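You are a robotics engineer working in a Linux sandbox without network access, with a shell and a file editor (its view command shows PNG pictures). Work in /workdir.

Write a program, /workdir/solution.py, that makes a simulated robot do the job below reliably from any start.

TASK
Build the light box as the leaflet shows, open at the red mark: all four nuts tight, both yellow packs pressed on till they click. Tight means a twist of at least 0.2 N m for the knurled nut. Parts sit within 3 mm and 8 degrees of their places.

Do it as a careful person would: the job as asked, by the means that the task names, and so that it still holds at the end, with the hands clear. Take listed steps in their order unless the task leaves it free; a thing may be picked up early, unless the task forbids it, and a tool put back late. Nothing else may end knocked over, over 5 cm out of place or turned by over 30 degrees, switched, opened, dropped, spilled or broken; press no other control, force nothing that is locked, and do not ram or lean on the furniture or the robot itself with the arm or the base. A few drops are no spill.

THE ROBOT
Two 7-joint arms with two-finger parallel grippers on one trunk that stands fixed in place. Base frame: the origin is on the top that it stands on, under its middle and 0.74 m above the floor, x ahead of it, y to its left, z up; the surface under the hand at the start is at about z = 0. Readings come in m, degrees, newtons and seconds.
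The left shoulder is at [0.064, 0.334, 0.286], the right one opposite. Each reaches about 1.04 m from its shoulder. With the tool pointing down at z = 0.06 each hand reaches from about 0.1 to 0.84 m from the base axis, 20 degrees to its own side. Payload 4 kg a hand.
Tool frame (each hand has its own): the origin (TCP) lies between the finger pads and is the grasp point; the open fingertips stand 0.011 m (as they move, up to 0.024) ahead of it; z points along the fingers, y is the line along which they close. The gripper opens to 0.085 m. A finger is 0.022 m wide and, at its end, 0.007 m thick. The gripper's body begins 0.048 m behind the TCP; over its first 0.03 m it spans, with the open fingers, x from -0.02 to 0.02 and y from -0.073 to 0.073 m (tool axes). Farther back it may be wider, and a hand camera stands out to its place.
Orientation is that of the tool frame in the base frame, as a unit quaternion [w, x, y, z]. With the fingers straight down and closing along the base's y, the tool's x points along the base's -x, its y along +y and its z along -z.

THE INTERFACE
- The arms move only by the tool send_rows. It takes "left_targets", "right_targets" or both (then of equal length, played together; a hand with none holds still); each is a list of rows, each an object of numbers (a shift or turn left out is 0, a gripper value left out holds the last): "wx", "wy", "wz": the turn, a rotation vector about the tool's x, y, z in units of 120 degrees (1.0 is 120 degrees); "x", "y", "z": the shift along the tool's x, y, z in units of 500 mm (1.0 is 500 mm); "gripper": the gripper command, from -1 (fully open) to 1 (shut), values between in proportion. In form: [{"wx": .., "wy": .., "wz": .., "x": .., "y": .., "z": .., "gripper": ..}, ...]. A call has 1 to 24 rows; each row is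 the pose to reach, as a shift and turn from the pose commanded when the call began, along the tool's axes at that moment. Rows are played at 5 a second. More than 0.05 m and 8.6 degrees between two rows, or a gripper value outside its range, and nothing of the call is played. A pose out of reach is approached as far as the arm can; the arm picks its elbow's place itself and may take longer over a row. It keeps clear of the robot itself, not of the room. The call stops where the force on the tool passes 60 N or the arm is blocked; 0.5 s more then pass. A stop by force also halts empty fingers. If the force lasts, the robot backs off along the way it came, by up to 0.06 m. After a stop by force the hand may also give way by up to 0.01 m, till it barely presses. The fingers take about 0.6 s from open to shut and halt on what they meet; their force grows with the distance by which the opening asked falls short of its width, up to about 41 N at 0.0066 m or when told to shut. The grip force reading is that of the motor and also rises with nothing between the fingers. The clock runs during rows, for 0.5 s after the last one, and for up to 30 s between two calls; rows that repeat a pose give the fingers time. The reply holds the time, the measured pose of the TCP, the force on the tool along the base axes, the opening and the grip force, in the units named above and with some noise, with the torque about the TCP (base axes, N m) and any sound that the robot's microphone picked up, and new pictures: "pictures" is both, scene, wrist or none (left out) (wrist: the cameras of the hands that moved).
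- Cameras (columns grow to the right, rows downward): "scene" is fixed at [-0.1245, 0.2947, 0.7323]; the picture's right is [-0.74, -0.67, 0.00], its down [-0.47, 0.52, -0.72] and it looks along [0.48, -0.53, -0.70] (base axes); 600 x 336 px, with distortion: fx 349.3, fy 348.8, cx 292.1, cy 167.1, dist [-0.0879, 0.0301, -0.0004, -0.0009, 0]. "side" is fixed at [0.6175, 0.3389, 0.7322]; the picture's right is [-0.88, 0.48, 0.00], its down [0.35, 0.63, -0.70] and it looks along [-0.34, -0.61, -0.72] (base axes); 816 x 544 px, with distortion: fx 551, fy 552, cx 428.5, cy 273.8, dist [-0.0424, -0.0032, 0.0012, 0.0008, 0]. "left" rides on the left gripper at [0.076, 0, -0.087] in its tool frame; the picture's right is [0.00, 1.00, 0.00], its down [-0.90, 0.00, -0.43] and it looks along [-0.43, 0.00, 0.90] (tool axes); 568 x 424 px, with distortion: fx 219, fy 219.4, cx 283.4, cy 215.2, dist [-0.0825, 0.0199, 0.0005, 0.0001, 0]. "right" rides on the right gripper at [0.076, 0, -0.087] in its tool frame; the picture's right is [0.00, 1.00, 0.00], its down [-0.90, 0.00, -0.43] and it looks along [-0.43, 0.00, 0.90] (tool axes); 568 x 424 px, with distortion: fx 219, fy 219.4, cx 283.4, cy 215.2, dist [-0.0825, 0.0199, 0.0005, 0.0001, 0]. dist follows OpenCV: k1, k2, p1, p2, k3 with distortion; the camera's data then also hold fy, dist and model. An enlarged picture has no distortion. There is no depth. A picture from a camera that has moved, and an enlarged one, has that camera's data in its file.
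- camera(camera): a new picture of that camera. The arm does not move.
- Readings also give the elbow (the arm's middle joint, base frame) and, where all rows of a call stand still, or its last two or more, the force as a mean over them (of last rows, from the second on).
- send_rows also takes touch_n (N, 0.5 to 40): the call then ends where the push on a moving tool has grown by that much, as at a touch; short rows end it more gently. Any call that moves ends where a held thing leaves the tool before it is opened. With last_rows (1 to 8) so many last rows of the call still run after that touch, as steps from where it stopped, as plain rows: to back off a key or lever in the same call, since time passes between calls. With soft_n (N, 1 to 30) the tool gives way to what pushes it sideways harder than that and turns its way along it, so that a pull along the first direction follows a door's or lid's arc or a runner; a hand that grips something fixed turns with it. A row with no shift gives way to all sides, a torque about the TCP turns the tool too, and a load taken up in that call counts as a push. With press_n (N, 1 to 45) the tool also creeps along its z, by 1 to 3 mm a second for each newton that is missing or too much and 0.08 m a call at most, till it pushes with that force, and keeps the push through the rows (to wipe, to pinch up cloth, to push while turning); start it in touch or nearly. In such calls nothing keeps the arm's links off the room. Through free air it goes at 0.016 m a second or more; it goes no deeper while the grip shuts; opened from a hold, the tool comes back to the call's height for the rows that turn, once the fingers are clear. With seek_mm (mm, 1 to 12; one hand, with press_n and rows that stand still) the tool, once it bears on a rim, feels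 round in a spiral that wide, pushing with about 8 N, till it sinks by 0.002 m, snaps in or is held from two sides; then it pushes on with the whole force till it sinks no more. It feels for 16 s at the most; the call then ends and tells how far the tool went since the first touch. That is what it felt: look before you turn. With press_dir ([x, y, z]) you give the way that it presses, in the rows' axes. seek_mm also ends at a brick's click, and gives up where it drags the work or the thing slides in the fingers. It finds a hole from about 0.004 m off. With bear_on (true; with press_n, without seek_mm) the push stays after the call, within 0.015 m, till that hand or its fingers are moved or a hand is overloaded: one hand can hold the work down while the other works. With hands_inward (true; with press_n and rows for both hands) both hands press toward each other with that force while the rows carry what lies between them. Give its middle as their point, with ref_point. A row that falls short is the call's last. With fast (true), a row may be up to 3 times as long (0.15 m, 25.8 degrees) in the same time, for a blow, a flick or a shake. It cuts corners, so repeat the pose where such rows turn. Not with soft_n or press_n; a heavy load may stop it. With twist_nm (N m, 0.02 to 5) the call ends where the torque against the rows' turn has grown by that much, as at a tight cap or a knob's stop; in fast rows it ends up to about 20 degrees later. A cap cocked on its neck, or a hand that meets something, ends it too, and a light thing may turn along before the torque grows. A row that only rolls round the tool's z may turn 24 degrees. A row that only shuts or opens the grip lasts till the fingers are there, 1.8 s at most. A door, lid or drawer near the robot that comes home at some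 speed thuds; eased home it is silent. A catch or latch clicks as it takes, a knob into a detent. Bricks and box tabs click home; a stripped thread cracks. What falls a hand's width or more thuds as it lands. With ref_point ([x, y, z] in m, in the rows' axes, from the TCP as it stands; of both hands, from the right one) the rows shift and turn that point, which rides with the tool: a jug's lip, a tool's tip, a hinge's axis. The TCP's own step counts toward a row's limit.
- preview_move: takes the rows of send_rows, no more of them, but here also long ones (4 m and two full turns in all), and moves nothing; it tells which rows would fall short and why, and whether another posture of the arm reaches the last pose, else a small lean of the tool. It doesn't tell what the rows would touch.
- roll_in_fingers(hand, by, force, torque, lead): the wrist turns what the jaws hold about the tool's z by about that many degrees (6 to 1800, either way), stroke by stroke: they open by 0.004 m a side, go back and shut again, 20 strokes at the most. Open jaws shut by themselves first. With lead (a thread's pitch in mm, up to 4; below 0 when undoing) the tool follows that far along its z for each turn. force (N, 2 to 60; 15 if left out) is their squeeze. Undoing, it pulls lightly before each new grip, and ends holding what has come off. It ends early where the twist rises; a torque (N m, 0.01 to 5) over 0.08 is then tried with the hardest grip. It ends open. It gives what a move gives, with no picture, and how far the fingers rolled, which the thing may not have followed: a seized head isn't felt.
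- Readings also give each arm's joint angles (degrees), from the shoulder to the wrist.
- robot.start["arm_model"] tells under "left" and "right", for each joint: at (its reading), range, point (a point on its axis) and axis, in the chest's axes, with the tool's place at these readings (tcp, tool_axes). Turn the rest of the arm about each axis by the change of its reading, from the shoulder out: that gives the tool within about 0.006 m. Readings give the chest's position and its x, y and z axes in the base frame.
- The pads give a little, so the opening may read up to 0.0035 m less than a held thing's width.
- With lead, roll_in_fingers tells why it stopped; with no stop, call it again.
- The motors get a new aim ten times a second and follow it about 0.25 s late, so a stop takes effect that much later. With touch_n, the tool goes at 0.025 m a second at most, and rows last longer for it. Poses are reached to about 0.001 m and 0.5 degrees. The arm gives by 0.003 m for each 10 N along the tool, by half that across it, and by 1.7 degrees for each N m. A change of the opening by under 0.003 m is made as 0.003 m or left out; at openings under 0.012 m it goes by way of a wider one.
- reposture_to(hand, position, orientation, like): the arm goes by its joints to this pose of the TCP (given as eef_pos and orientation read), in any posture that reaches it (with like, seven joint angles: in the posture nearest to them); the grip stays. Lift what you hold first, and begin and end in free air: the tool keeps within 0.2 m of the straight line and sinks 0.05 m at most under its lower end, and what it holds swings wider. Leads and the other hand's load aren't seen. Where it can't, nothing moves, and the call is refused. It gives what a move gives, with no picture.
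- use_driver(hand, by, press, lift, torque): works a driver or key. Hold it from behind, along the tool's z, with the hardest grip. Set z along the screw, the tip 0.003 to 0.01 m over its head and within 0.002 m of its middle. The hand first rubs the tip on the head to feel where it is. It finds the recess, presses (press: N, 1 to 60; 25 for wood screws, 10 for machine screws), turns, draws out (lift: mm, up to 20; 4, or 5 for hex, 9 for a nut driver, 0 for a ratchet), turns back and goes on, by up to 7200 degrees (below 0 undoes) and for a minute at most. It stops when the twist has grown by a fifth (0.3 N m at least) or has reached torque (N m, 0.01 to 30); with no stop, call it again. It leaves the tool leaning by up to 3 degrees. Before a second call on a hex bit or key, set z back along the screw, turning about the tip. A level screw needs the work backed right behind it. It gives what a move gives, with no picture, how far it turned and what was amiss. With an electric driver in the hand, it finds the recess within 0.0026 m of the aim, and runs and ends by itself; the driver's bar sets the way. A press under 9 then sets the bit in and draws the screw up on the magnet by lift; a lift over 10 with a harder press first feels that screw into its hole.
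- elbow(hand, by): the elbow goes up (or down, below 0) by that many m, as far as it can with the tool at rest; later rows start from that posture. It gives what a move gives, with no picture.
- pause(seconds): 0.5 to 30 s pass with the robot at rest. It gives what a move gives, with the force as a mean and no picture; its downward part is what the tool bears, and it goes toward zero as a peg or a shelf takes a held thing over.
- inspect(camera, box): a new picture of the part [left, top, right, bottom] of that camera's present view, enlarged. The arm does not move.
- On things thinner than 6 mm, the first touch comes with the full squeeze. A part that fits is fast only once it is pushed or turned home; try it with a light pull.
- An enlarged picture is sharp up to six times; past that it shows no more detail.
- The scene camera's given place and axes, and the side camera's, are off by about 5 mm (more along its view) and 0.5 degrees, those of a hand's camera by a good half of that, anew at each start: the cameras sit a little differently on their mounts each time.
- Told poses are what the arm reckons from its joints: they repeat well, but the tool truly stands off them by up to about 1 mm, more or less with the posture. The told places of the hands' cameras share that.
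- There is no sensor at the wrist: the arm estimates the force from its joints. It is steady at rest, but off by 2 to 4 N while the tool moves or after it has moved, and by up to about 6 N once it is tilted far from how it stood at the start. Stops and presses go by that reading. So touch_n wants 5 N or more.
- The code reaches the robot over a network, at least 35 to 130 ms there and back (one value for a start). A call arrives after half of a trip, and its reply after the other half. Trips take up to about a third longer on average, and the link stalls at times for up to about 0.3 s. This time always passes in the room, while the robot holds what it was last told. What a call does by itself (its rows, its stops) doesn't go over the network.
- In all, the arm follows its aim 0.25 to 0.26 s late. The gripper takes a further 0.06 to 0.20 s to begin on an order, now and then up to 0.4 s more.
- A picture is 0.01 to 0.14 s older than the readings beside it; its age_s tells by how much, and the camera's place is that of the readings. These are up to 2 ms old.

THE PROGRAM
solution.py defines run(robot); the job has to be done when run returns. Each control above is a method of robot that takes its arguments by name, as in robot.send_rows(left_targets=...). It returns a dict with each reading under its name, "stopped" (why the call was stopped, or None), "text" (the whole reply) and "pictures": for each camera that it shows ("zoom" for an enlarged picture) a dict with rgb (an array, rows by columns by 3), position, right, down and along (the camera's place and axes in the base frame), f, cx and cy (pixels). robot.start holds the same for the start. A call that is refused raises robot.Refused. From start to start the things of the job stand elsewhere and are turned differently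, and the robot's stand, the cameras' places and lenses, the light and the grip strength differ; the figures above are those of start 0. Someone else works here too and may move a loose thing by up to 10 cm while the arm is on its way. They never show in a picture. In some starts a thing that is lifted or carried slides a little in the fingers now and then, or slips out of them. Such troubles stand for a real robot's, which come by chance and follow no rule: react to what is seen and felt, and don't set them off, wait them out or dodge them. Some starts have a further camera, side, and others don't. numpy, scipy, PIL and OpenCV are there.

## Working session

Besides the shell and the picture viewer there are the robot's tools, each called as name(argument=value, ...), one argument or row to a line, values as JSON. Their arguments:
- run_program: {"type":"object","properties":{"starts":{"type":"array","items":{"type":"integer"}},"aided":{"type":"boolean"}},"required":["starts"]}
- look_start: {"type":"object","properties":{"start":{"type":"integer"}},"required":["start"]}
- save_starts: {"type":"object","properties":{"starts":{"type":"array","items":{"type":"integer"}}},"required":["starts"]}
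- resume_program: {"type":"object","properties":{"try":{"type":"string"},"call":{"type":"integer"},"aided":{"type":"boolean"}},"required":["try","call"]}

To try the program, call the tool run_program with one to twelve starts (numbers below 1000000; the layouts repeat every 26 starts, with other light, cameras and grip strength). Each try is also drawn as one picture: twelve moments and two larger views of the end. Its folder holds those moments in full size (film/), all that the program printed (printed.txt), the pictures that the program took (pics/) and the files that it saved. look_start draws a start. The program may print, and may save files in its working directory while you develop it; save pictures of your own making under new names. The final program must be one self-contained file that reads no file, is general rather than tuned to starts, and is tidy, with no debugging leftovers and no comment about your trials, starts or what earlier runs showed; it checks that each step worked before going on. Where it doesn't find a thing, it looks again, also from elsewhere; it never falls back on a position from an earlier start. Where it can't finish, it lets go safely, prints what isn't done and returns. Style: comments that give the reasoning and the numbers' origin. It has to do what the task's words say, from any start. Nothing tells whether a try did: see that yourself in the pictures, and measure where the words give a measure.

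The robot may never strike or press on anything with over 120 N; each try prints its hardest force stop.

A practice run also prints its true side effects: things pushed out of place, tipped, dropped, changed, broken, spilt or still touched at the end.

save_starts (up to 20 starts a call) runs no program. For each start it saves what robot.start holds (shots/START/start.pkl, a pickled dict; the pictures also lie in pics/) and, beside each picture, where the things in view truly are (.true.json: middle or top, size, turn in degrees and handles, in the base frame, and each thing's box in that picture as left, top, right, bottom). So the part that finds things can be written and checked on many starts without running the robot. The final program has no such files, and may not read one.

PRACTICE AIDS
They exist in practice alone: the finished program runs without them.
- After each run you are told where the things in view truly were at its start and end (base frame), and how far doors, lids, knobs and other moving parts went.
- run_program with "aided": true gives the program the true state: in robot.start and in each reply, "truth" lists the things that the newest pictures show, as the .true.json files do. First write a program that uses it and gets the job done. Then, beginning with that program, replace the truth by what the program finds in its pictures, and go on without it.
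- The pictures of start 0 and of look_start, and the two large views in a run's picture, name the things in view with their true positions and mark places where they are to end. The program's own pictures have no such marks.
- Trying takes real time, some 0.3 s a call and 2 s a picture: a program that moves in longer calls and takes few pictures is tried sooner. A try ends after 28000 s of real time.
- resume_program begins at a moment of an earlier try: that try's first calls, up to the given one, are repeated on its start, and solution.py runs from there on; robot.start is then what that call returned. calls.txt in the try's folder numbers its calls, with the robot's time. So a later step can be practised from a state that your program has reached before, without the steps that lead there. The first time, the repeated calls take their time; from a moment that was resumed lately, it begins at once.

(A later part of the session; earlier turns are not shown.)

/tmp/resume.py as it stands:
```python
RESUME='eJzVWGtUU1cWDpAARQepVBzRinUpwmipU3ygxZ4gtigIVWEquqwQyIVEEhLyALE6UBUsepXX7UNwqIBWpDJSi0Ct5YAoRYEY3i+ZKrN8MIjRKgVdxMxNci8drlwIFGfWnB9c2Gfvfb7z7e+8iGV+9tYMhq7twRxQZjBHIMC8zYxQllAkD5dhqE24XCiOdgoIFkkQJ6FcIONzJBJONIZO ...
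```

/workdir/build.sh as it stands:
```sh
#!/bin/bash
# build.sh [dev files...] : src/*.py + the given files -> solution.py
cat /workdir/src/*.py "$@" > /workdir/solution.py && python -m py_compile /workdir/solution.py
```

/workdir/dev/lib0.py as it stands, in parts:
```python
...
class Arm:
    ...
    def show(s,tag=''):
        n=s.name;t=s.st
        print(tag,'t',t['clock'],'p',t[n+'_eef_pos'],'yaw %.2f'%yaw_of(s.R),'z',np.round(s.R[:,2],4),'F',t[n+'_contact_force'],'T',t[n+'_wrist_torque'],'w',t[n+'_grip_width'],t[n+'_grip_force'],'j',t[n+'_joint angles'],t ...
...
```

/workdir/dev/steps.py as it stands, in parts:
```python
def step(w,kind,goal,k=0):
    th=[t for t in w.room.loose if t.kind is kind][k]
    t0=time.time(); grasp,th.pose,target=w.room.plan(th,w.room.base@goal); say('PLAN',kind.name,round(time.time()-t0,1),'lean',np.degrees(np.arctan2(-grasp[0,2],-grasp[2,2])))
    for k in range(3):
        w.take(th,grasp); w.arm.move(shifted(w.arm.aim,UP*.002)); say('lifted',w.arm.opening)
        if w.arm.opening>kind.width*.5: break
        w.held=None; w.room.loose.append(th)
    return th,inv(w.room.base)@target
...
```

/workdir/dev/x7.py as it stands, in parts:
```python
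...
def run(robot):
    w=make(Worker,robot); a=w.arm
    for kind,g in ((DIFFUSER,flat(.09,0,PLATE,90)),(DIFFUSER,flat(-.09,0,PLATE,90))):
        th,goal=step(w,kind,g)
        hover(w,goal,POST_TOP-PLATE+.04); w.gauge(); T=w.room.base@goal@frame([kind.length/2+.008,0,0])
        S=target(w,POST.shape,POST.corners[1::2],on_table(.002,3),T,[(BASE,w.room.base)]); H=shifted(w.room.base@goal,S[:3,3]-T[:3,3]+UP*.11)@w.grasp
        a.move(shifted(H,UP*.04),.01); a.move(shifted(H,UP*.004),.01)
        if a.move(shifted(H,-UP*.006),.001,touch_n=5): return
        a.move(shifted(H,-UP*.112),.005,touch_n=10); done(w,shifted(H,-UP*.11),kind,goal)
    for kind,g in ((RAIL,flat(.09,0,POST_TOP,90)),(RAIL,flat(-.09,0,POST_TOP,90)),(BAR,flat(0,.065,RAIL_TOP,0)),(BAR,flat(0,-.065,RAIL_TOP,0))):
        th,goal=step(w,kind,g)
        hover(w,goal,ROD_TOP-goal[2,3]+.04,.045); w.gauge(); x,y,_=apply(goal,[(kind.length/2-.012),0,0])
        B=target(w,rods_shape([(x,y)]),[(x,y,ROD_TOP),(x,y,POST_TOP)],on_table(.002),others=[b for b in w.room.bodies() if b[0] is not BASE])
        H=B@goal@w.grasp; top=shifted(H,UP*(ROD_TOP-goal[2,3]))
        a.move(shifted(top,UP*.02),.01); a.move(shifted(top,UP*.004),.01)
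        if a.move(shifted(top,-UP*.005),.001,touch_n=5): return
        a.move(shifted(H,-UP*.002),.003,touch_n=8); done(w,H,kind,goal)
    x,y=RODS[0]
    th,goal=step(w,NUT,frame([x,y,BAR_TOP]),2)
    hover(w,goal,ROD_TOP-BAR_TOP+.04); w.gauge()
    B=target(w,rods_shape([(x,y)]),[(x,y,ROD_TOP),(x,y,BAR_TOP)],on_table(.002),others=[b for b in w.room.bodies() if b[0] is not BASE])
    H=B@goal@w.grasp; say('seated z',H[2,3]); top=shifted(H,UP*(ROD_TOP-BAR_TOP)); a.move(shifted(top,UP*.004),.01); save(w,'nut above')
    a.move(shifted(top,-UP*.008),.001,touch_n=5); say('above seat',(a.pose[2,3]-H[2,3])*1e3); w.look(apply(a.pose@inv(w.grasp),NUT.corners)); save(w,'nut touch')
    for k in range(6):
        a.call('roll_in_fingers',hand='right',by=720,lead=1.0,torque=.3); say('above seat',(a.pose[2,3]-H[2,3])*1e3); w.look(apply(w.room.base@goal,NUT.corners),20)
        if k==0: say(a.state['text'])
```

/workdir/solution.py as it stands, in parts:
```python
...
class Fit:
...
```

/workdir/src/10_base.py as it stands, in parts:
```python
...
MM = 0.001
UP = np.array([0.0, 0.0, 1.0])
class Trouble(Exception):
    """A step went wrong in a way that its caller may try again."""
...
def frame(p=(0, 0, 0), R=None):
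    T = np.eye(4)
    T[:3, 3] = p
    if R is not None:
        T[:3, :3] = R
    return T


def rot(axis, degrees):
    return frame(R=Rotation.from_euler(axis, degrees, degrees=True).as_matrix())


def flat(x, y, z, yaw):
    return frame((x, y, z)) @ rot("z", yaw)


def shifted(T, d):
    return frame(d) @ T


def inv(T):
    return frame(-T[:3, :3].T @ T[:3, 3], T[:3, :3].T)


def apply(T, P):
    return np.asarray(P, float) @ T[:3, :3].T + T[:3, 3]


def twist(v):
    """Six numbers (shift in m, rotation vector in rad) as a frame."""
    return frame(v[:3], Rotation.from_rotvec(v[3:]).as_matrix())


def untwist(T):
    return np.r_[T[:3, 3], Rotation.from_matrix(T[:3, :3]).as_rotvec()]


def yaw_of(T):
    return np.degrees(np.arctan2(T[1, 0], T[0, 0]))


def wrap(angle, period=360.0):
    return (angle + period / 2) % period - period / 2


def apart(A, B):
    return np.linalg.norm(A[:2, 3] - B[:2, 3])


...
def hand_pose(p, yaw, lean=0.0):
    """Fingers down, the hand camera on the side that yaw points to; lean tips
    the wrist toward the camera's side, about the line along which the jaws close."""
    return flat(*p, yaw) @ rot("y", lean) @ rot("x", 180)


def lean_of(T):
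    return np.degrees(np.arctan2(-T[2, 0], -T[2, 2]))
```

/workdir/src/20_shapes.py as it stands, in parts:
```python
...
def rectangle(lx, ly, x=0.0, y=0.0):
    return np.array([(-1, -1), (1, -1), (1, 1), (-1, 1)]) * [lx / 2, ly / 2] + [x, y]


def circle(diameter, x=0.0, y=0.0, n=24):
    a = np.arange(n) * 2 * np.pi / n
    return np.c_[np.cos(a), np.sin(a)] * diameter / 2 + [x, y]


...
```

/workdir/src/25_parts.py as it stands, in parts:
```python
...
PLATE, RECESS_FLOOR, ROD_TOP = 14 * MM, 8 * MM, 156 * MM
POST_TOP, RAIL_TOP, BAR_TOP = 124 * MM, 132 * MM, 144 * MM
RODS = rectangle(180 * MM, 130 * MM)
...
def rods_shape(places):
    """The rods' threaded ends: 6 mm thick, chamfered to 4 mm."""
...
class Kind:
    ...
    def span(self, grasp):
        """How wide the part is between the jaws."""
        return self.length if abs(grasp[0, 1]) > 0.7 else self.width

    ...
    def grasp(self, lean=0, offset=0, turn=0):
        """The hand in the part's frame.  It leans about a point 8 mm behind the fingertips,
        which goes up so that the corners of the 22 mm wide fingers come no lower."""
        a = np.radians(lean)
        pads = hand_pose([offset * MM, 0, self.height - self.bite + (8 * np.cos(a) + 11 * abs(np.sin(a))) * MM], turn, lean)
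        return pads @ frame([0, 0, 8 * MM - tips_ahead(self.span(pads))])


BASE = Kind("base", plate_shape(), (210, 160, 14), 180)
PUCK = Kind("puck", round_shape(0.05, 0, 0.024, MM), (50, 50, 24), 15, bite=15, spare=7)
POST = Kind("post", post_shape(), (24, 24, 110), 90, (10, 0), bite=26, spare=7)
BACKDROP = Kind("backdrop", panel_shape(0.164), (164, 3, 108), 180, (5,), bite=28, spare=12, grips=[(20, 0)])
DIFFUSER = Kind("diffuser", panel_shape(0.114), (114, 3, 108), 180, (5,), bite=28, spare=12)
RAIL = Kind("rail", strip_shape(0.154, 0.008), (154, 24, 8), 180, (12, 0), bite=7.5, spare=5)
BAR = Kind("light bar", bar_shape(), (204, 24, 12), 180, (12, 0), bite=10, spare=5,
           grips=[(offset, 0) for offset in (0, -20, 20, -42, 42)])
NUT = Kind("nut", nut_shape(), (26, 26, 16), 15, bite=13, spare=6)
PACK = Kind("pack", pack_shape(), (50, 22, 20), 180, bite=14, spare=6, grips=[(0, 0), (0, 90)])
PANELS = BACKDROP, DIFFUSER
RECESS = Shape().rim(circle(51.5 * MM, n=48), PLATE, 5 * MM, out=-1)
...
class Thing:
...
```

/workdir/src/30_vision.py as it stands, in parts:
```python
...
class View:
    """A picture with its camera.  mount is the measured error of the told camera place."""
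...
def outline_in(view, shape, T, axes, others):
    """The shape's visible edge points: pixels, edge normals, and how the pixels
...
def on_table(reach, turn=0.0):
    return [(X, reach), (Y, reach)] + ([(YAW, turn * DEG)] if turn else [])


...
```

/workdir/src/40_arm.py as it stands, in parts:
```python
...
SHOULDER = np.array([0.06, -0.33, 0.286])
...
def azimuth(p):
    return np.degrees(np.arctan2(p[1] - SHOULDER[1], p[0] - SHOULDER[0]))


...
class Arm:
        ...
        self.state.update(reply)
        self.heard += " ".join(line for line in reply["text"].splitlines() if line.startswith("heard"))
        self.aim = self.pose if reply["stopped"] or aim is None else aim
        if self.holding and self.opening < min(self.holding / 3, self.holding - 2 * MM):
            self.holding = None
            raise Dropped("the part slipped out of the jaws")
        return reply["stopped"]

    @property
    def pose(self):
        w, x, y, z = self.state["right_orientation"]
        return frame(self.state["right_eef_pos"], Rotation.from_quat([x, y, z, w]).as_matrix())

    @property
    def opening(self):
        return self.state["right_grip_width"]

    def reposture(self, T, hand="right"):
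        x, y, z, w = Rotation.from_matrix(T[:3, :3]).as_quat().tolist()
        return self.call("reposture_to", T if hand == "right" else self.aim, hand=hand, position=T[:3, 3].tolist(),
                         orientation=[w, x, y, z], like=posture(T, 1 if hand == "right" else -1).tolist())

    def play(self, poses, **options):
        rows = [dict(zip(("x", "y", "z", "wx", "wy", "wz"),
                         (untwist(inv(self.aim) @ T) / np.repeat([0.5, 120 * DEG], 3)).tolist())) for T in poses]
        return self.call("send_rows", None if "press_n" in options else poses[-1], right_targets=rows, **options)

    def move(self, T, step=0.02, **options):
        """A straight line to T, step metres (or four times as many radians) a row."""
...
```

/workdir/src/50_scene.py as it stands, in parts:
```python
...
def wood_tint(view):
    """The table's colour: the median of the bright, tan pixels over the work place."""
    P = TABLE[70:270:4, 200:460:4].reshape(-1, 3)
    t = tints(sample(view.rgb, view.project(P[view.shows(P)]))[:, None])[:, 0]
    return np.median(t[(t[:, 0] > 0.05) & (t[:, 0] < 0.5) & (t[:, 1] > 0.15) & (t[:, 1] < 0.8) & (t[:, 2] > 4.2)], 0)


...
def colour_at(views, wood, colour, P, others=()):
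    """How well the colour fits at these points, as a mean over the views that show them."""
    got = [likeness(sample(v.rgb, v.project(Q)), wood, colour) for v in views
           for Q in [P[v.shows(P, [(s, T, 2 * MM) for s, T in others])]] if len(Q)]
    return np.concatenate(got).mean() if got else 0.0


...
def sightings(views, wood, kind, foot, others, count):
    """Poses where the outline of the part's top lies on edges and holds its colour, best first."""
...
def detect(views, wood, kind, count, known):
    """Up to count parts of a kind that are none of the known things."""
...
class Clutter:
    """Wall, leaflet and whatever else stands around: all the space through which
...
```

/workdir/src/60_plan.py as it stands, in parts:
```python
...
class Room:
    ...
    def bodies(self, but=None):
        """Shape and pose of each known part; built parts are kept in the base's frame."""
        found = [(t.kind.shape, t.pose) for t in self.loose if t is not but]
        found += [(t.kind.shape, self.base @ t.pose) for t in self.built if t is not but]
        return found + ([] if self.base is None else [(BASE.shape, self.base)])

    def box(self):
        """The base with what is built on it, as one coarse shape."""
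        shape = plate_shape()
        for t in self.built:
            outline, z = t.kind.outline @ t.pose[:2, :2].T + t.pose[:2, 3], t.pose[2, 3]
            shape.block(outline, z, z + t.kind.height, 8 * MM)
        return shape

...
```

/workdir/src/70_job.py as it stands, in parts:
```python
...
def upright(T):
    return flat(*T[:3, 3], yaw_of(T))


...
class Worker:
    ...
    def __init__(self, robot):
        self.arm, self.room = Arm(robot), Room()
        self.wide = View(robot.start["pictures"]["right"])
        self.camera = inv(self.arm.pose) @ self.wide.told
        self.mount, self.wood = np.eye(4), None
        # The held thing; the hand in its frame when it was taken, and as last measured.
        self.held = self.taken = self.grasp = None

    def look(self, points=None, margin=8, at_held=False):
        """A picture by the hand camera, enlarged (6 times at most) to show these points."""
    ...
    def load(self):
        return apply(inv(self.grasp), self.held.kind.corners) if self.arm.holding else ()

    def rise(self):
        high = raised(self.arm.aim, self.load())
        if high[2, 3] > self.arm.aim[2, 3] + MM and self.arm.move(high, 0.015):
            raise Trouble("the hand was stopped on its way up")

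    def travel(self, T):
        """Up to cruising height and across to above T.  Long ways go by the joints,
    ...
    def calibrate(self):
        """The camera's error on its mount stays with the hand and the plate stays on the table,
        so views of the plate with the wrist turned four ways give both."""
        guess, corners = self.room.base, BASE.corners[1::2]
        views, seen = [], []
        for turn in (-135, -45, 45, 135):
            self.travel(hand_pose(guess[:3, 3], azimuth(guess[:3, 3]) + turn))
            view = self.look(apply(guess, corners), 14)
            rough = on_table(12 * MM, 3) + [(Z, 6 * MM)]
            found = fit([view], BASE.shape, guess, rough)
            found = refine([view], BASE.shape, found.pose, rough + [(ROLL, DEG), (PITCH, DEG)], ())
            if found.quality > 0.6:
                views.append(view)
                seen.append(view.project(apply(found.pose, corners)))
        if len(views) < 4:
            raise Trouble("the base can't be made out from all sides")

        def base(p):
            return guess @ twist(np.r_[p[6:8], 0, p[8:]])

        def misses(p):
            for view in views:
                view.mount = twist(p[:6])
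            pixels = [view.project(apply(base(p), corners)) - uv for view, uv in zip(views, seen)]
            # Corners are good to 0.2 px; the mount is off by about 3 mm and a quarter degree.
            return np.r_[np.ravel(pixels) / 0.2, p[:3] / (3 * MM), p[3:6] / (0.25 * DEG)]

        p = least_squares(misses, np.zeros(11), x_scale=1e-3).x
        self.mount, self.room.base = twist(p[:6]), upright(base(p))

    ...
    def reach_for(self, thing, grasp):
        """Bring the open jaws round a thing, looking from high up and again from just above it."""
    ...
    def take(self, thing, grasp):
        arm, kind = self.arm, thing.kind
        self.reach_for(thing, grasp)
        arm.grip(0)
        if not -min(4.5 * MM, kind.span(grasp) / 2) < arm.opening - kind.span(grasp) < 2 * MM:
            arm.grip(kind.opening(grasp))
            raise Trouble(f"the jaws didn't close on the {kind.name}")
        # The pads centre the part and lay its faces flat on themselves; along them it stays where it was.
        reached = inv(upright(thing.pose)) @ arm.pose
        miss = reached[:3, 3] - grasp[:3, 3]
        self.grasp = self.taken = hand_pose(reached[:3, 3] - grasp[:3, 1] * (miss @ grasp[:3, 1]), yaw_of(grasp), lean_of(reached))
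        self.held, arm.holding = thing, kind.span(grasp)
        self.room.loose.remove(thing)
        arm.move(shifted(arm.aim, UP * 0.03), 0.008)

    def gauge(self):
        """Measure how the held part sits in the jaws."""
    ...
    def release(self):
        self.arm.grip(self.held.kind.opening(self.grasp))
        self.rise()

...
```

```bash
cd /workdir && cat > src/80_build.py <<'E'


# ---------------------------------------------------------------- building

class Step:
    """One part of the leaflet.  entry is the height at which it meets its guide; it
    counts as in place if it stops less than slack above its place (in the base's frame)."""

    def __init__(self, kind, place, entry, slack):
        self.kind, self.place, self.entry, self.slack = kind, place, entry, slack * MM


# The red mark is on the base's -y side.  A nut meets its thread 6.6 mm above its place,
# a pack its contacts 2.4 mm above; each slack is well under what a part on a rim would show.
LEAFLET = ([Step(PUCK, flat(0, 0, RECESS_FLOOR, 0), PLATE, 3)]
           + [Step(POST, flat(x, y, PLATE, 0), ROD_TOP, 6) for x, y in RODS]
           + [Step(BACKDROP, flat(0, 0.065, PLATE, 0), POST_TOP, 6)]
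           + [Step(DIFFUSER, flat(x, 0, PLATE, 90), POST_TOP, 6) for x in (0.09, -0.09)]
           + [Step(RAIL, flat(x, 0, POST_TOP, 90), ROD_TOP, 3.5) for x in (0.09, -0.09)]
           + [Step(BAR, flat(0, y, RAIL_TOP, 0), ROD_TOP, 3.5) for y in (0.065, -0.065)]
           + [Step(NUT, flat(x, y, BAR_TOP, 0), ROD_TOP, 9) for x, y in RODS]
           + [Step(PACK, flat(0, y, BAR_TOP, 0), BAR_TOP + 4 * MM, 5.5) for y in (0.065, -0.065)])
MARK = np.c_[rectangle(12 * MM, 2 * MM, 0, -0.074), [PLATE] * 4]


class Builder(Worker):
    """Works through the leaflet."""

    def __init__(self, robot):
        super().__init__(robot)
        self.todo, self.surveys = list(LEAFLET), 0

    def overlook(self):
        """Pictures of the whole work place, each time from somewhat other places."""
        room, aside = self.room, circle(0.05, n=5)[2 * self.surveys % 5] * (self.surveys > 0)
        self.surveys += 1
        views = []
        if self.wood is None:
            self.travel(hand_pose([0.42, -0.17, 0.35], 0))
            views.append(self.look())
            self.wood = wood_tint(views[0])
            room.wall = Clutter(views, self.wood, []).wall
        right, middle, left = room.wall + 0.15, room.wall + 0.42, min(room.wall + 0.66, 0.08)
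        for place in ((0.45, right), (0.45, middle), (0.42, left), (0.22, left), (0.22, middle), (0.22, right)):
            try:
                self.travel(hand_pose([*(place + aside), 0.35], 0))
            except Dropped:
                raise
            except Trouble:
                continue
            views.append(self.look())
        return views

    def find_base(self, views):
        """The plate looks the same from both ends; the red mark tells them apart
        at first, and later the way that it stood before."""
        room = self.room
        guesses = sightings(views, self.wood, BASE, 0, [], 3) + ([] if room.base is None else [room.base])
        if room.base is not None:
            guesses = [T @ rot("z", 180 * (T[:3, 0] @ room.base[:3, 0] < 0)) for T in guesses]
        found = max((fit(views, room.box(), T, on_table(6 * MM, 3)) for T in guesses), key=lambda f: f.quality, default=Fit(None))
        if found.quality < 0.5:
            raise Trouble("the base isn't in sight")
        if room.base is None:
            ends = [found.pose, found.pose @ rot("z", 180)]
            red = [colour_at(views, self.wood, "mark", apply(T, MARK)) for T in ends]
            if max(red) < 3 * min(red) + 0.02:
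                raise Trouble("the red mark can't be made out")
            found.pose = ends[np.argmax(red)]
        room.base = found.pose

    def survey(self):
        """Find the base, the parts that are still to go in, and what else stands around."""
        room, views = self.room, self.overlook()
        self.find_base(views)
        if not self.calibrated:
            self.calibrate()
        for view in views:
            view.mount = self.mount
        known = [Thing(BASE, room.base)] + [Thing(t.kind, room.base @ t.pose) for t in room.built]
        room.loose = []
        # Tall things first, since they hide the low ones.
        for kind in (POST, BACKDROP, DIFFUSER, RAIL, BAR, PUCK, PACK, NUT):
            count = sum(step.kind is kind for step in self.todo) - sum(t.kind is kind for t in self.aboard())
            if count > 0:
                room.loose += detect(views, self.wood, kind, count, known + room.loose)
        room.clutter = Clutter(views, self.wood, room.bodies())
        room.wall = room.clutter.wall

    def aboard(self):
        return [self.held] if self.arm.holding else []

    def fetch(self, step):
        """Take up the handiest part for this step; returns its place, turned to suit the hand."""
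        room, kind = self.room, step.kind
        options = [room.plan(t, room.base @ step.place, 42) + (t,) for t in room.loose if t.kind is kind]
        if not options:
            raise Trouble(f"no loose {kind.name} is in sight")
        _, plan, thing = min(options, key=lambda option: option[0])
        if plan is None:
            raise Trouble(f"the hand can't get at the {kind.name}")
        grasp, thing.pose, target = plan
        self.take(thing, grasp)
        return inv(room.base) @ target

    def sight(self, step, place):
        """Hover with the part and measure both it and its place; returns the hand's pose for the seated part.
        Both are seen by the same camera from the same spot, so most of its error drops out."""
        arm, room, kind = self.arm, self.room, step.kind
        # Stand back a little, and beside the place with a part that would hide it from the camera.
        hand = room.base @ place @ self.grasp
        long = kind in (RAIL, BAR, PACK) and kind.span(self.grasp) == kind.width
        aside = upright(hand)[:3, 1] * 0.045 * long
        self.travel(shifted(hand, aside * np.sign(aside @ (SHOULDER - hand[:3, 3]) + 1e-9) - upright(hand)[:3, 0] * 0.012))
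        self.gauge()
        found = fit([self.look()], room.box(), room.base, on_table(6 * MM, 2))
        if found.quality < 0.4:
            raise Trouble("the base isn't where it was")
        room.base = found.pose

        # The guide itself, enlarged: the recess, the bar, or the rod or post next to the camera.
        eye = apply(inv(room.base), (arm.pose @ self.camera)[:3, 3])
        x, y = min(RODS, key=lambda p: abs(apply(inv(place), [*p, 0])[1]) * 100 + np.linalg.norm(p - eye[:2]))
        if kind in (POST, NUT):
            x, y = place[:2, 3]
        if kind is PUCK:
            shape, at, points, freedom = RECESS, frame(), PUCK.corners, on_table(3 * MM)
        elif kind is PACK:
            shape, at, points, freedom = BAR.shape, shifted(place, -UP * BAR.height), PACK.corners + UP * BAR.height, on_table(3 * MM, 1)
        elif kind in PANELS:
            shape, at, points, freedom = POST.shape, frame((x, y, PLATE)), POST.corners[1::2], on_table(2 * MM, 3)
        else:
            shape, at, points, freedom = rods_shape([(0, 0)]), frame((x, y, 0)), [UP * ROD_TOP, UP * POST_TOP], on_table(2 * MM)
        guess = room.base @ at
        others = [(s, T) for s, T in room.bodies() if s is not BASE.shape and (s is not shape or apart(T, guess) > 5 * MM)]
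        found = fit([self.look(apply(guess, points), 10)], shape, guess, freedom, others)
        shift = (found.pose - guess)[:3, 3] * (found.quality > 0.5)
        return shifted(room.base @ place, shift) @ self.grasp

    def lower(self, step, seat):
        """Down toward the seat, by touch; whether the part got there.  If not, the hand is back above the guide."""
        arm = self.arm
        entry = shifted(seat, UP * (step.entry - step.place[2, 3]))
        if arm.pose[2, 3] > entry[2, 3] + 0.012:
            arm.move(shifted(entry, UP * (arm.aim[2, 3] - entry[2, 3])), 0.015)
            if arm.move(shifted(entry, UP * 0.02), 0.02, touch_n=12):
                raise Trouble(f"the {step.kind.name} met something above its place")
        caught = arm.move(shifted(entry, UP * 0.004), 0.008, touch_n=8) or arm.move(shifted(entry, -UP * 0.005), MM, touch_n=5)
        # Once it is in its guide, friction may stop it on the way, so try a little harder.
        for force in () if caught else (8, 12, 16):
            if arm.pose[2, 3] > seat[2, 3] + step.slack:
                arm.move(shifted(seat, -UP * 0.002), 0.003, touch_n=force)
        if arm.pose[2, 3] < seat[2, 3] + step.slack:
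            return True
        arm.move(shifted(arm.aim, UP * (entry[2, 3] + 0.008 - arm.aim[2, 3])), 0.005)
        return False

    def insert(self, step, place):
        """Guides leave about a millimetre of play.  Where the part lands on a rim, feel round that far."""
        seat = self.sight(step, place)
        for dx, dy in [(0, 0), *circle(2.6 * MM, n=6)[[0, 3, 1, 4, 2, 5]]]:
            if self.lower(step, shifted(seat, (dx, dy, 0))):
                return
        raise Trouble(f"the {step.kind.name} doesn't go into its place")

    def press_home(self):
        """Push the pack on until it clicks, at last with the shut fingertips on its back."""
        arm = self.arm

        def push():
            # The arm gives 3 mm for each 10 N, so this goes up to about 50 N.
            for _ in range(16):
                if "snap" in arm.heard or arm.force > 47 or arm.play([shifted(arm.aim, -UP * 0.002)]):
                    break
            arm.play([arm.pose])
            return "snap" in arm.heard

        arm.heard = ""
        return push()

    def tighten(self, nut):
        """Run a nut down its thread with an upright hand centred on it."""
        arm, room = self.arm, self.room
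        for attempt in range(3):
            turns = [flat(*nut.pose[:3, 3], azimuth(nut.pose[:3, 3]) + 180)]
            nut.pose = turns[0]
            self.reach_for(nut, NUT.grasp())
            for _ in range(6):
                stopped = arm.call("roll_in_fingers", hand="right", by=720, lead=1.0, torque=0.35, force=25)
                if stopped:
                    break
            self.rise()
            if stopped and "torque" in stopped:
                return
        raise Trouble("a nut doesn't get tight")

    def build(self, step):
        room, kind = self.room, step.kind
        if not self.arm.holding:
            self.place = self.fetch(step)
        self.insert(step, self.place)
        if kind is PACK and not self.press_home():
            self.rise()
            raise Trouble("the pack didn't click")
        part = Thing(kind, upright(self.arm.pose @ inv(self.grasp)))
        self.release()
        if kind is NUT:
            self.tighten(part)
        room.built.append(Thing(kind, self.place))

    def work(self):
        self.arm.reposture(hand_pose([0.3, 0.55, 0.36], 40), "left")
        failures, unsure = 0, True
        while self.todo and failures < 6:
            try:
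                if unsure:
                    self.survey()
                self.build(self.todo[0])
            except Trouble as trouble:
                print(f"{self.todo[0].kind.name}: {trouble}")
                failures, unsure = failures + 1, True
            else:
                self.todo.pop(0)
                failures, unsure = 0, False


def run(robot):
    builder = Builder(robot)
    builder.work()
E
python - <<'E'
import re
p='/workdir/src/70_job.py'; s=open(p).read()
s=s.replace("self.mount, self.wood = np.eye(4), None","self.mount, self.calibrated, self.wood = np.eye(4), False, None")
s=s.replace("self.mount, self.room.base = twist(p[:6]), upright(base(p))","self.mount, self.calibrated, self.room.base = twist(p[:6]), True, upright(base(p))")
s=s.replace("self.room.loose.remove(thing)","self.room.loose.remove(thing)")
open(p,'w').write(s)
p='/workdir/src/40_arm.py'; s=open(p).read()
s=s.replace('''    def reposture(self''','''    @property
    def force(self):
        """How hard the tool bears down."""
        return self.state["right_contact_force"][2]

    def reposture(self''')
open(p,'w').write(s)
E
cat > dev/log.py <<'E'

# ---- development harness
import pickle,time,os,base64,zlib,sys,traceback
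NFIT=[0]; NCALL=[0]; TRUTH=[None]; W=[None]; CLOCK=[0]
def say(*a): open('log.txt','a').write(' '.join(str(np.round(x,4)) if isinstance(x,(float,np.ndarray)) else str(x) for x in a)+'\n')
def mm(v): return '('+' '.join('%.1f'%x for x in np.r_[v[:3]*1e3,np.degrees(v[3:])])+')'
def short(T): return '[%.1f %.1f %.1f %.1f°]'%(*(T[:3,3]*1e3),yaw_of(T))
_print=print
def print(*a): say('PRINT',*a); open('ev.txt','a').write(f'{NCALL[0]} '+' '.join(map(str,a))+'\n')
def overlay_pic(tag,view,shape,pose,others,q):
    n=NFIT[0]; NFIT[0]+=1
    im=np.ascontiguousarray(np.clip(view.rgb[...,::-1],0,255).astype(np.uint8))
    uv,_,_=outline_in(view,shape,pose,np.eye(6)[:1],others)
    for u,v in uv: cv2.circle(im,(int(u*8),int(v*8)),7,(255,0,255),-1,cv2.LINE_AA,3)
    os.makedirs('fits',exist_ok=True); cv2.putText(im,f'{n} {tag} {q:.2f}',(4,18),0,.6,(0,255,255),2); cv2.imwrite(f'fits/{n:03d}.jpg',im,[1,80])
    return n,len(uv)
_fit=fit
def fit(views,shape,T,freedom,others=()):
    f=_fit(views,shape,T,freedom,others); fr=sys._getframe(1); who=fr.f_code.co_name
    if who=='rated': who=fr.f_back.f_code.co_name
    if who not in('detect','<genexpr>'):
        n,c=overlay_pic(who,views[0],shape,f.pose,others,f.quality)
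        say('  FIT',n,who,'pic',getattr(views[0],'number',None),'q %.2f n %d'%(f.quality,c),mm(untwist(inv(T)@f.pose)))
    return f
class Spy:
    def __init__(s,robot): s.r=robot; s.start=robot.start; s.Refused=robot.Refused
    def __getattr__(s,c):
        def call(**k):
            NCALL[0]+=1
            try: t=getattr(s.r,c)(**k)
            except s.Refused as e: say(NCALL[0],c,'REFUSED',e); raise
            CLOCK[0]=t.get('clock',CLOCK[0])
            if c in('camera','inspect','preview_move'):
                TRUTH[0]=t.get('truth')
                for p in t['pictures'].values(): p['number']=NCALL[0]
                return t
            rows=k.get('right_targets',[])
            o=' '.join(f'{a}={round(b,4) if isinstance(b,float) else b}' for a,b in k.items() if a not in('right_targets','like','position','orientation','hand'))
            if rows and 'gripper' in rows[0]: o+='grip %.2f'%rows[0]['gripper']
            known=('eef_pos','orientation','contact_force','wrist_torque','grip_width','grip_force','joint angles','elbow')
            extra=' | '.join(l for l in t['text'].split('\n') if not l.startswith(tuple(h+'_'+q for h in('left','right') for q in known)+('chest','clock','stopped')) and l!=t['stopped'])
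            say(NCALL[0],c[:4],len(rows),o,'t',t['clock'],'p',' '.join('%.1f'%(x*1e3) for x in t['right_eef_pos']),'F',t['right_contact_force'],'w %.1f'%(t['right_grip_width']*1e3),t['right_grip_force'],(t['stopped'] or '')[:90],extra,*([t['right_wrist_torque'],t['right_joint angles'][6]] if c[:4]=='roll' else []))
            return t
        return call
_vi=View.__init__
def _init(s,picture,*a,**k): _vi(s,picture,*a,**k); s.number=picture.get('number')
View.__init__=_init
KINDS={k.name:k for k in globals().values() if isinstance(k,Kind)}
class Pk(pickle.Pickler):
    def persistent_id(s,o):
        if isinstance(o,Kind): return ('kind',o.name)
        if isinstance(o,Step): return ('step',LEAFLET.index(o))
        if isinstance(o,Spy): return ('spy',0)
    def reducer_override(s,o):
        if isinstance(o,type) and o.__name__ in globals() and globals()[o.__name__] is o: return (eval,(f'__import__("builtins").G[{o.__name__!r}]',))
        return NotImplemented
import builtins,io; builtins.G=globals()
def save(w,name):
    rgb=w.wide.rgb; w.wide.rgb=None; st=w.arm.state; w.arm.state={}; cl=w.room.clutter
    if cl: g=cl.gaps; cl.gaps=np.int8(np.clip(g/.002,-100,100))
    b=io.BytesIO(); Pk(b).dump((NCALL[0],w.__dict__)); w.wide.rgb=rgb; w.arm.state=st
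    if cl: cl.gaps=g
    os.makedirs('ck',exist_ok=True); open(f'ck/{NCALL[0]}.pkl','wb').write(zlib.compress(b.getvalue())); say('CHECKPOINT',NCALL[0],name)
def make(robot):
    spy=Spy(robot)
    if 'RESUME' not in globals(): return Builder(spy)
    class Up(pickle.Unpickler):
        def persistent_load(s,p): return KINDS[p[1]] if p[0]=='kind' else LEAFLET[p[1]] if p[0]=='step' else spy
    NCALL[0],d=Up(io.BytesIO(zlib.decompress(base64.b64decode(RESUME)))).load()
    r=robot.pause(seconds=.5); r2=robot.camera(camera='right'); NCALL[0]+=2
    spy.start={**robot.start,**r,'pictures':r2['pictures']}
    w=Builder(spy); w.__dict__.update(d); w.arm.state=dict(spy.start)
    if w.room.clutter: w.room.clutter.gaps=w.room.clutter.gaps*.002
    return w
def after(cls,name,fn,before=None):
    old=getattr(cls,name)
    def new(s,*a,**k):
        if before: before(s,*a)
        r=old(s,*a,**k)
        if fn: fn(s,r,*a)
        return r
    setattr(cls,name,new)
after(Builder,'build',None,lambda w,step:save(w,'STEP %d %s'%(LEAFLET.index(step),step.kind.name)))
after(Builder,'survey',lambda w,r:say('SURVEY base',short(w.room.base),'wall %.3f'%w.room.wall,'mount',mm(untwist(w.mount)),*[t.kind.name+short(t.pose) for t in w.room.loose]))
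after(Worker,'take',None,lambda w,t,g:say('TAKE',t.kind.name,short(t.pose),'lean %.0f'%lean_of(g),'at',mm(g[:3,3])))
after(Worker,'gauge',lambda w,r:say('  GAUGE',mm(untwist(w.taken@inv(w.grasp)))))
after(Builder,'lower',lambda w,r,step,seat:say('LOWER',step.kind.name,r,mm(w.arm.pose[:3,3]-seat[:3,3])))
def score(robot):
    if 'truth' not in robot.start: return ''
    seen={}
    for cam in('scene','right'):
        for t in robot.camera(camera=cam)['truth']: seen[(t['name'],*t['centre'])]=t
    b=[t for t in seen.values() if t['name']=='light box base']
    if not b: return 'nobase'
    B=flat(*b[0]['centre'][:2],0,b[0]['yaw'])
    for t in seen.values(): say('END',t['name'],mm(apply(inv(B),t['centre'])),'yaw',round(wrap(t['yaw']-b[0]['yaw'])),'tilt',t['tilt'],t['foot_top_z'],{k:v for k,v in t.items() if k not in('name','centre','size','yaw','tilt','foot_top_z')} or '')
def run(robot):
    w=W[0]=make(robot)
    try: (main if 'main' in globals() else Builder.work)(w)
    except Exception: say(traceback.format_exc()); _print('CRASH',traceback.format_exc()[-300:])
    score(robot)
    _print('left',len(w.todo),'calls',NCALL[0],'t',CLOCK[0],'events',len(open('ev.txt').readlines()) if os.path.exists('ev.txt') else 0)
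E
cat > resume.sh <<'E'
#!/bin/bash
# resume.sh RUNDIR CALL devfiles...
python - "$1" "$2" > /tmp/resume.py <<'P'
import sys,base64
print("\nRESUME=%r"%base64.b64encode(open(f'/workdir/runs/{sys.argv[1]}/ck/{sys.argv[2]}.pkl','rb').read()).decode())
P
shift; shift
/workdir/build.sh /tmp/resume.py "$@"
E
./build.sh dev/log.py && python -c "import solution"
```

```text
(no output)
```

```bash
cd /workdir && sed -i 's/self.reach_for(nut, NUT.grasp())/self.reach_for(nut, shifted(NUT.grasp(), UP * 0.002))/' src/80_build.py && ./build.sh dev/log.py
```

```text
(no output)
```

run_program(
  starts=[9,0],
  aided=true,
)

```text
start 9: the program ran to its end; ended at 928 s after 459 calls; force stops 0; side effects: box post2 is still touched; picture: runs/022_start9/film.png
truly, at the start (base frame, m): light box base middle [0.415, -0.042, 0.078], turned -90.0 degrees; grooved post middle [0.471, -0.183, 0.065], turned -86.0 degrees; grooved post middle [0.476, -0.253, 0.065], turned -86.0 degrees; grooved post middle [0.407, -0.188, 0.065], turned -86.0 degrees; grooved post middle [0.413, -0.258, 0.065], turned -86.0 degrees; diffuser panel middle [0.378, 0.231, 0.059], turned -100.0 degrees; diffuser panel middle [0.417, 0.224, 0.059], turned -100.0 degrees; backdrop panel middle [0.456, 0.217, 0.059], turned -100.0 degrees; sample puck middle [0.507, -0.387, 0.012], turned -165.0 degrees; top rail middle [0.19, 0.212, 0.016], turned -92.0 degrees; light bar middle [0.238, -0.005, 0.02], turned -94.0 degrees; top rail middle [0.246, 0.21, 0.016], turned -92.0 degrees; light bar middle [0.292, -0.008, 0.02], turned -94.0 degrees; knurled nut middle [0.19, -0.179, 0.008], turned -151.0 degrees; knurled nut middle [0.077, -0.117, 0.008], turned 176.0 degrees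; knurled nut middle [0.271, -0.219, 0.008], turned -174.0 degrees
truly, at the end (base frame, m): light box base middle [0.415, -0.042, 0.078], turned -90.0 degrees; grooved post middle [0.471, -0.184, 0.065], turned -86.0 degrees; grooved post middle [0.351, 0.048, 0.069], turned 0.0 degrees; grooved post middle [0.349, -0.134, 0.219], turned -90.0 degrees; grooved post middle [0.35, -0.132, 0.069], turned -90.0 degrees; diffuser panel middle [0.378, 0.231, 0.059], turned -100.0 degrees; diffuser panel middle [0.417, 0.224, 0.059], turned -100.0 degrees; backdrop panel middle [0.456, 0.217, 0.059], turned -100.0 degrees; sample puck middle [0.415, -0.042, 0.02], turned -45.0 degrees; top rail middle [0.19, 0.212, 0.016], turned -92.0 degrees; light bar middle [0.238, -0.005, 0.02], turned -94.0 degrees; top rail middle [0.246, 0.21, 0.016], turned -92.0 degrees; light bar middle [0.292, -0.008, 0.02], turned -94.0 degrees; knurled nut middle [0.19, -0.179, 0.008], turned -151.0 degrees; knurled nut middle [0.077, -0.117, 0.008], turned 176.0 degrees; knurled nut middle [0.271, -0.219, 0.008], turned -174.0 degrees
left 16 calls 457 t 928.0 events 6

start 0: the program ran to its end; ended at 826 s after 399 calls; force stops 0; side effects: none; picture: runs/022_start0/film.png
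truly, at the start (base frame, m): light box base middle [0.426, -0.219, 0.078], turned -93.0 degrees; grooved post middle [0.486, -0.456, 0.065], turned -92.0 degrees; grooved post middle [0.484, -0.526, 0.065], turned -92.0 degrees; grooved post middle [0.422, -0.454, 0.065], turned -92.0 degrees; grooved post middle [0.42, -0.524, 0.065], turned -92.0 degrees; diffuser panel middle [0.4, 0.035, 0.059], turned -78.0 degrees; diffuser panel middle [0.439, 0.043, 0.059], turned -78.0 degrees; backdrop panel middle [0.478, 0.052, 0.059], turned -78.0 degrees; sample puck middle [0.318, -0.583, 0.012], turned -4.0 degrees; top rail middle [0.232, 0.046, 0.016], turned -82.0 degrees; light bar middle [0.152, -0.117, 0.008], turned 86.0 degrees; top rail middle [0.287, 0.054, 0.016], turned -82.0 degrees; light bar middle [0.298, -0.238, 0.02], turned -91.0 degrees; knurled nut middle [0.207, -0.362, 0.008], turned 105.0 degrees; knurled nut middle [0.248, -0.434, 0.008], turned 54.0 degrees; knurled nut middle [0.269, -0.382, 0.008], turned 88.0 degrees
truly, at the end (base frame, m): light box base middle [0.426, -0.219, 0.078], turned -93.0 degrees; grooved post middle [0.367, -0.125, 0.069], turned -93.0 degrees; grooved post middle [0.486, -0.312, 0.069], turned -3.0 degrees; grooved post middle [0.357, -0.305, 0.069], turned -94.0 degrees; grooved post middle [0.496, -0.133, 0.069], turned 86.0 degrees; diffuser panel middle [0.422, -0.309, 0.068], turned 177.0 degrees; diffuser panel middle [0.432, -0.129, 0.068], turned 177.0 degrees; backdrop panel middle [0.491, -0.222, 0.068], turned 87.0 degrees; sample puck middle [0.427, -0.219, 0.02], turned 7.0 degrees; top rail middle [0.422, -0.309, 0.128], turned 177.0 degrees; light bar middle [0.109, -0.168, 0.008],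 turned 87.0 degrees; top rail middle [0.432, -0.129, 0.128], turned 176.0 degrees; light bar middle [0.492, -0.223, 0.14], turned 87.0 degrees; knurled nut middle [0.207, -0.362, 0.008], turned 105.0 degrees; knurled nut middle [0.248, -0.434, 0.008], turned 54.0 degrees; knurled nut middle [0.269, -0.382, 0.008], turned 88.0 degrees
left 7 calls 397 t 825.9 events 7
```

```bash
cd /workdir; cat runs/022_start9/ev.txt; echo; cat runs/022_start0/ev.txt; grep -E "^(LOWER|TAKE|CHECK|PRINT|  GAUGE|  FIT .* sight)" runs/022_start9/log.txt | cut -c1-150 | head -70
```

```text
127 post: the part slipped out of the jaws
205 post: the post doesn't go into its place
267 post: the post doesn't go into its place
332 post: the post doesn't go into its place
394 post: the post doesn't go into its place
457 post: the post doesn't go into its place

45 post: the arm found no free way
303 light bar: the light bar isn't where it was
321 light bar: the light bar isn't where it was
341 light bar: the light bar isn't where it was
360 light bar: the light bar isn't where it was
377 light bar: the light bar isn't where it was
397 light bar: the light bar isn't where it was
CHECKPOINT 31 STEP 0 puck
TAKE puck [507.0 -386.6 0.0 60.0°] lean 18 at (4.0 0.0 32.3)
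  GAUGE (0.2 -0.1 -0.1 -0.0 -0.1 -0.0)
  FIT 6 sight pic 45 q 0.96 n 155 (0.4 0.0 0.0 0.0 0.0 -0.0)
  FIT 7 sight pic 46 q 0.68 n 48 (-0.4 -0.2 0.0 0.0 0.0 0.0)
LOWER puck True (0.3 0.1 0.4)
CHECKPOINT 52 STEP 1 post
TAKE post [476.5 -252.6 10.0 4.8°] lean -0 at (0.0 0.0 107.9)
  GAUGE (-0.2 0.5 -0.4 0.1 0.1 -0.1)
  FIT 10 sight pic 66 q 0.91 n 137 (-0.6 -0.8 0.0 0.0 0.0 0.0)
  FIT 11 sight pic 67 q 0.97 n 84 (0.3 0.7 0.0 0.0 0.0 0.0)
LOWER post True (0.4 0.2 -0.4)
CHECKPOINT 75 STEP 2 post
TAKE post [412.5 -257.5 10.0 3.7°] lean -0 at (0.0 0.0 107.9)
  GAUGE (-0.3 0.0 -0.1 0.3 -0.0 -0.0)
  FIT 14 sight pic 89 q 0.97 n 200 (0.3 1.0 0.0 0.0 0.0 0.0)
  FIT 15 sight pic 90 q 0.98 n 84 (0.3 -0.4 0.0 0.0 0.0 0.0)
LOWER post False (0.5 -0.8 149.8)
LOWER post False (0.1 -0.1 150.3)
LOWER post False (0.6 -0.6 149.7)
LOWER post False (-0.7 -0.8 150.1)
PRINT post: the part slipped out of the jaws
CHECKPOINT 146 STEP 2 post
TAKE post [407.3 -187.6 10.0 3.7°] lean 6 at (1.7 0.0 108.9)
  GAUGE (-0.3 -0.2 -0.1 -0.0 0.1 0.0)
  FIT 18 sight pic 160 q 0.91 n 199 (0.3 -0.4 0.0 0.0 0.0 0.0)
  FIT 19 sight pic 161 q 0.95 n 84 (0.4 -0.1 0.0 0.0 0.0 0.0)
LOWER post False (0.1 0.5 150.2)
LOWER post False (-0.6 -0.1 149.9)
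LOWER post False (-0.1 -0.7 150.0)
LOWER post False (-0.9 -0.7 149.7)
LOWER post False (-0.7 -0.3 149.8)
LOWER post False (0.6 0.2 150.5)
LOWER post False (-0.4 -0.8 150.5)
PRINT post: the post doesn't go into its place
CHECKPOINT 219 STEP 2 post
  GAUGE (-0.6 -0.0 0.1 0.0 0.1 -0.0)
  FIT 20 sight pic 222 q 0.94 n 199 (0.0 -0.2 0.0 0.0 0.0 -0.1)
  FIT 21 sight pic 223 q 0.94 n 84 (0.3 -0.4 0.0 0.0 0.0 0.0)
LOWER post False (0.4 -0.6 150.1)
LOWER post False (-0.4 -0.8 149.5)
LOWER post False (-0.4 0.8 149.9)
LOWER post False (-0.1 -0.5 150.2)
LOWER post False (-1.3 -0.2 150.0)
LOWER post False (-1.0 -0.5 150.5)
LOWER post False (-0.3 -0.2 150.0)
PRINT post: the post doesn't go into its place
CHECKPOINT 284 STEP 2 post
  GAUGE (-0.6 0.1 -0.1 -0.0 0.1 -0.0)
  FIT 22 sight pic 287 q 0.92 n 199 (0.0 -0.5 0.0 0.0 0.0 -0.0)
  FIT 23 sight pic 288 q 0.93 n 84 (0.3 -0.3 0.0 0.0 0.0 0.0)
LOWER post False (-0.0 0.1 150.3)
LOWER post False (-1.1 -0.7 150.3)
LOWER post False (-0.6 -0.4 149.8)
LOWER post False (-0.3 -0.0 150.1)
LOWER post False (-0.6 -0.4 150.0)
LOWER post False (-0.8 -0.3 150.2)
LOWER post False (-0.9 -0.1 150.3)
PRINT post: the post doesn't go into its place
CHECKPOINT 346 STEP 2 post
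  GAUGE (-0.6 0.5 0.1 0.0 0.1 -0.0)
  FIT 24 sight pic 349 q 0.93 n 199 (0.1 -0.2 0.0 0.0 0.0 -0.0)
  FIT 25 sight pic 350 q 0.94 n 84 (0.4 -0.2 0.0 0.0 0.0 0.0)
LOWER post False (-0.1 0.5 150.1)
LOWER post False (-1.1 -0.1 149.5)
LOWER post False (-1.2 -0.4 150.0)
LOWER post False (0.3 -0.5 149.9)
LOWER post False (-0.3 -0.6 150.0)
LOWER post False (-0.2 -1.4 150.2)
LOWER post False (-0.6 -0.5 150.0)
```

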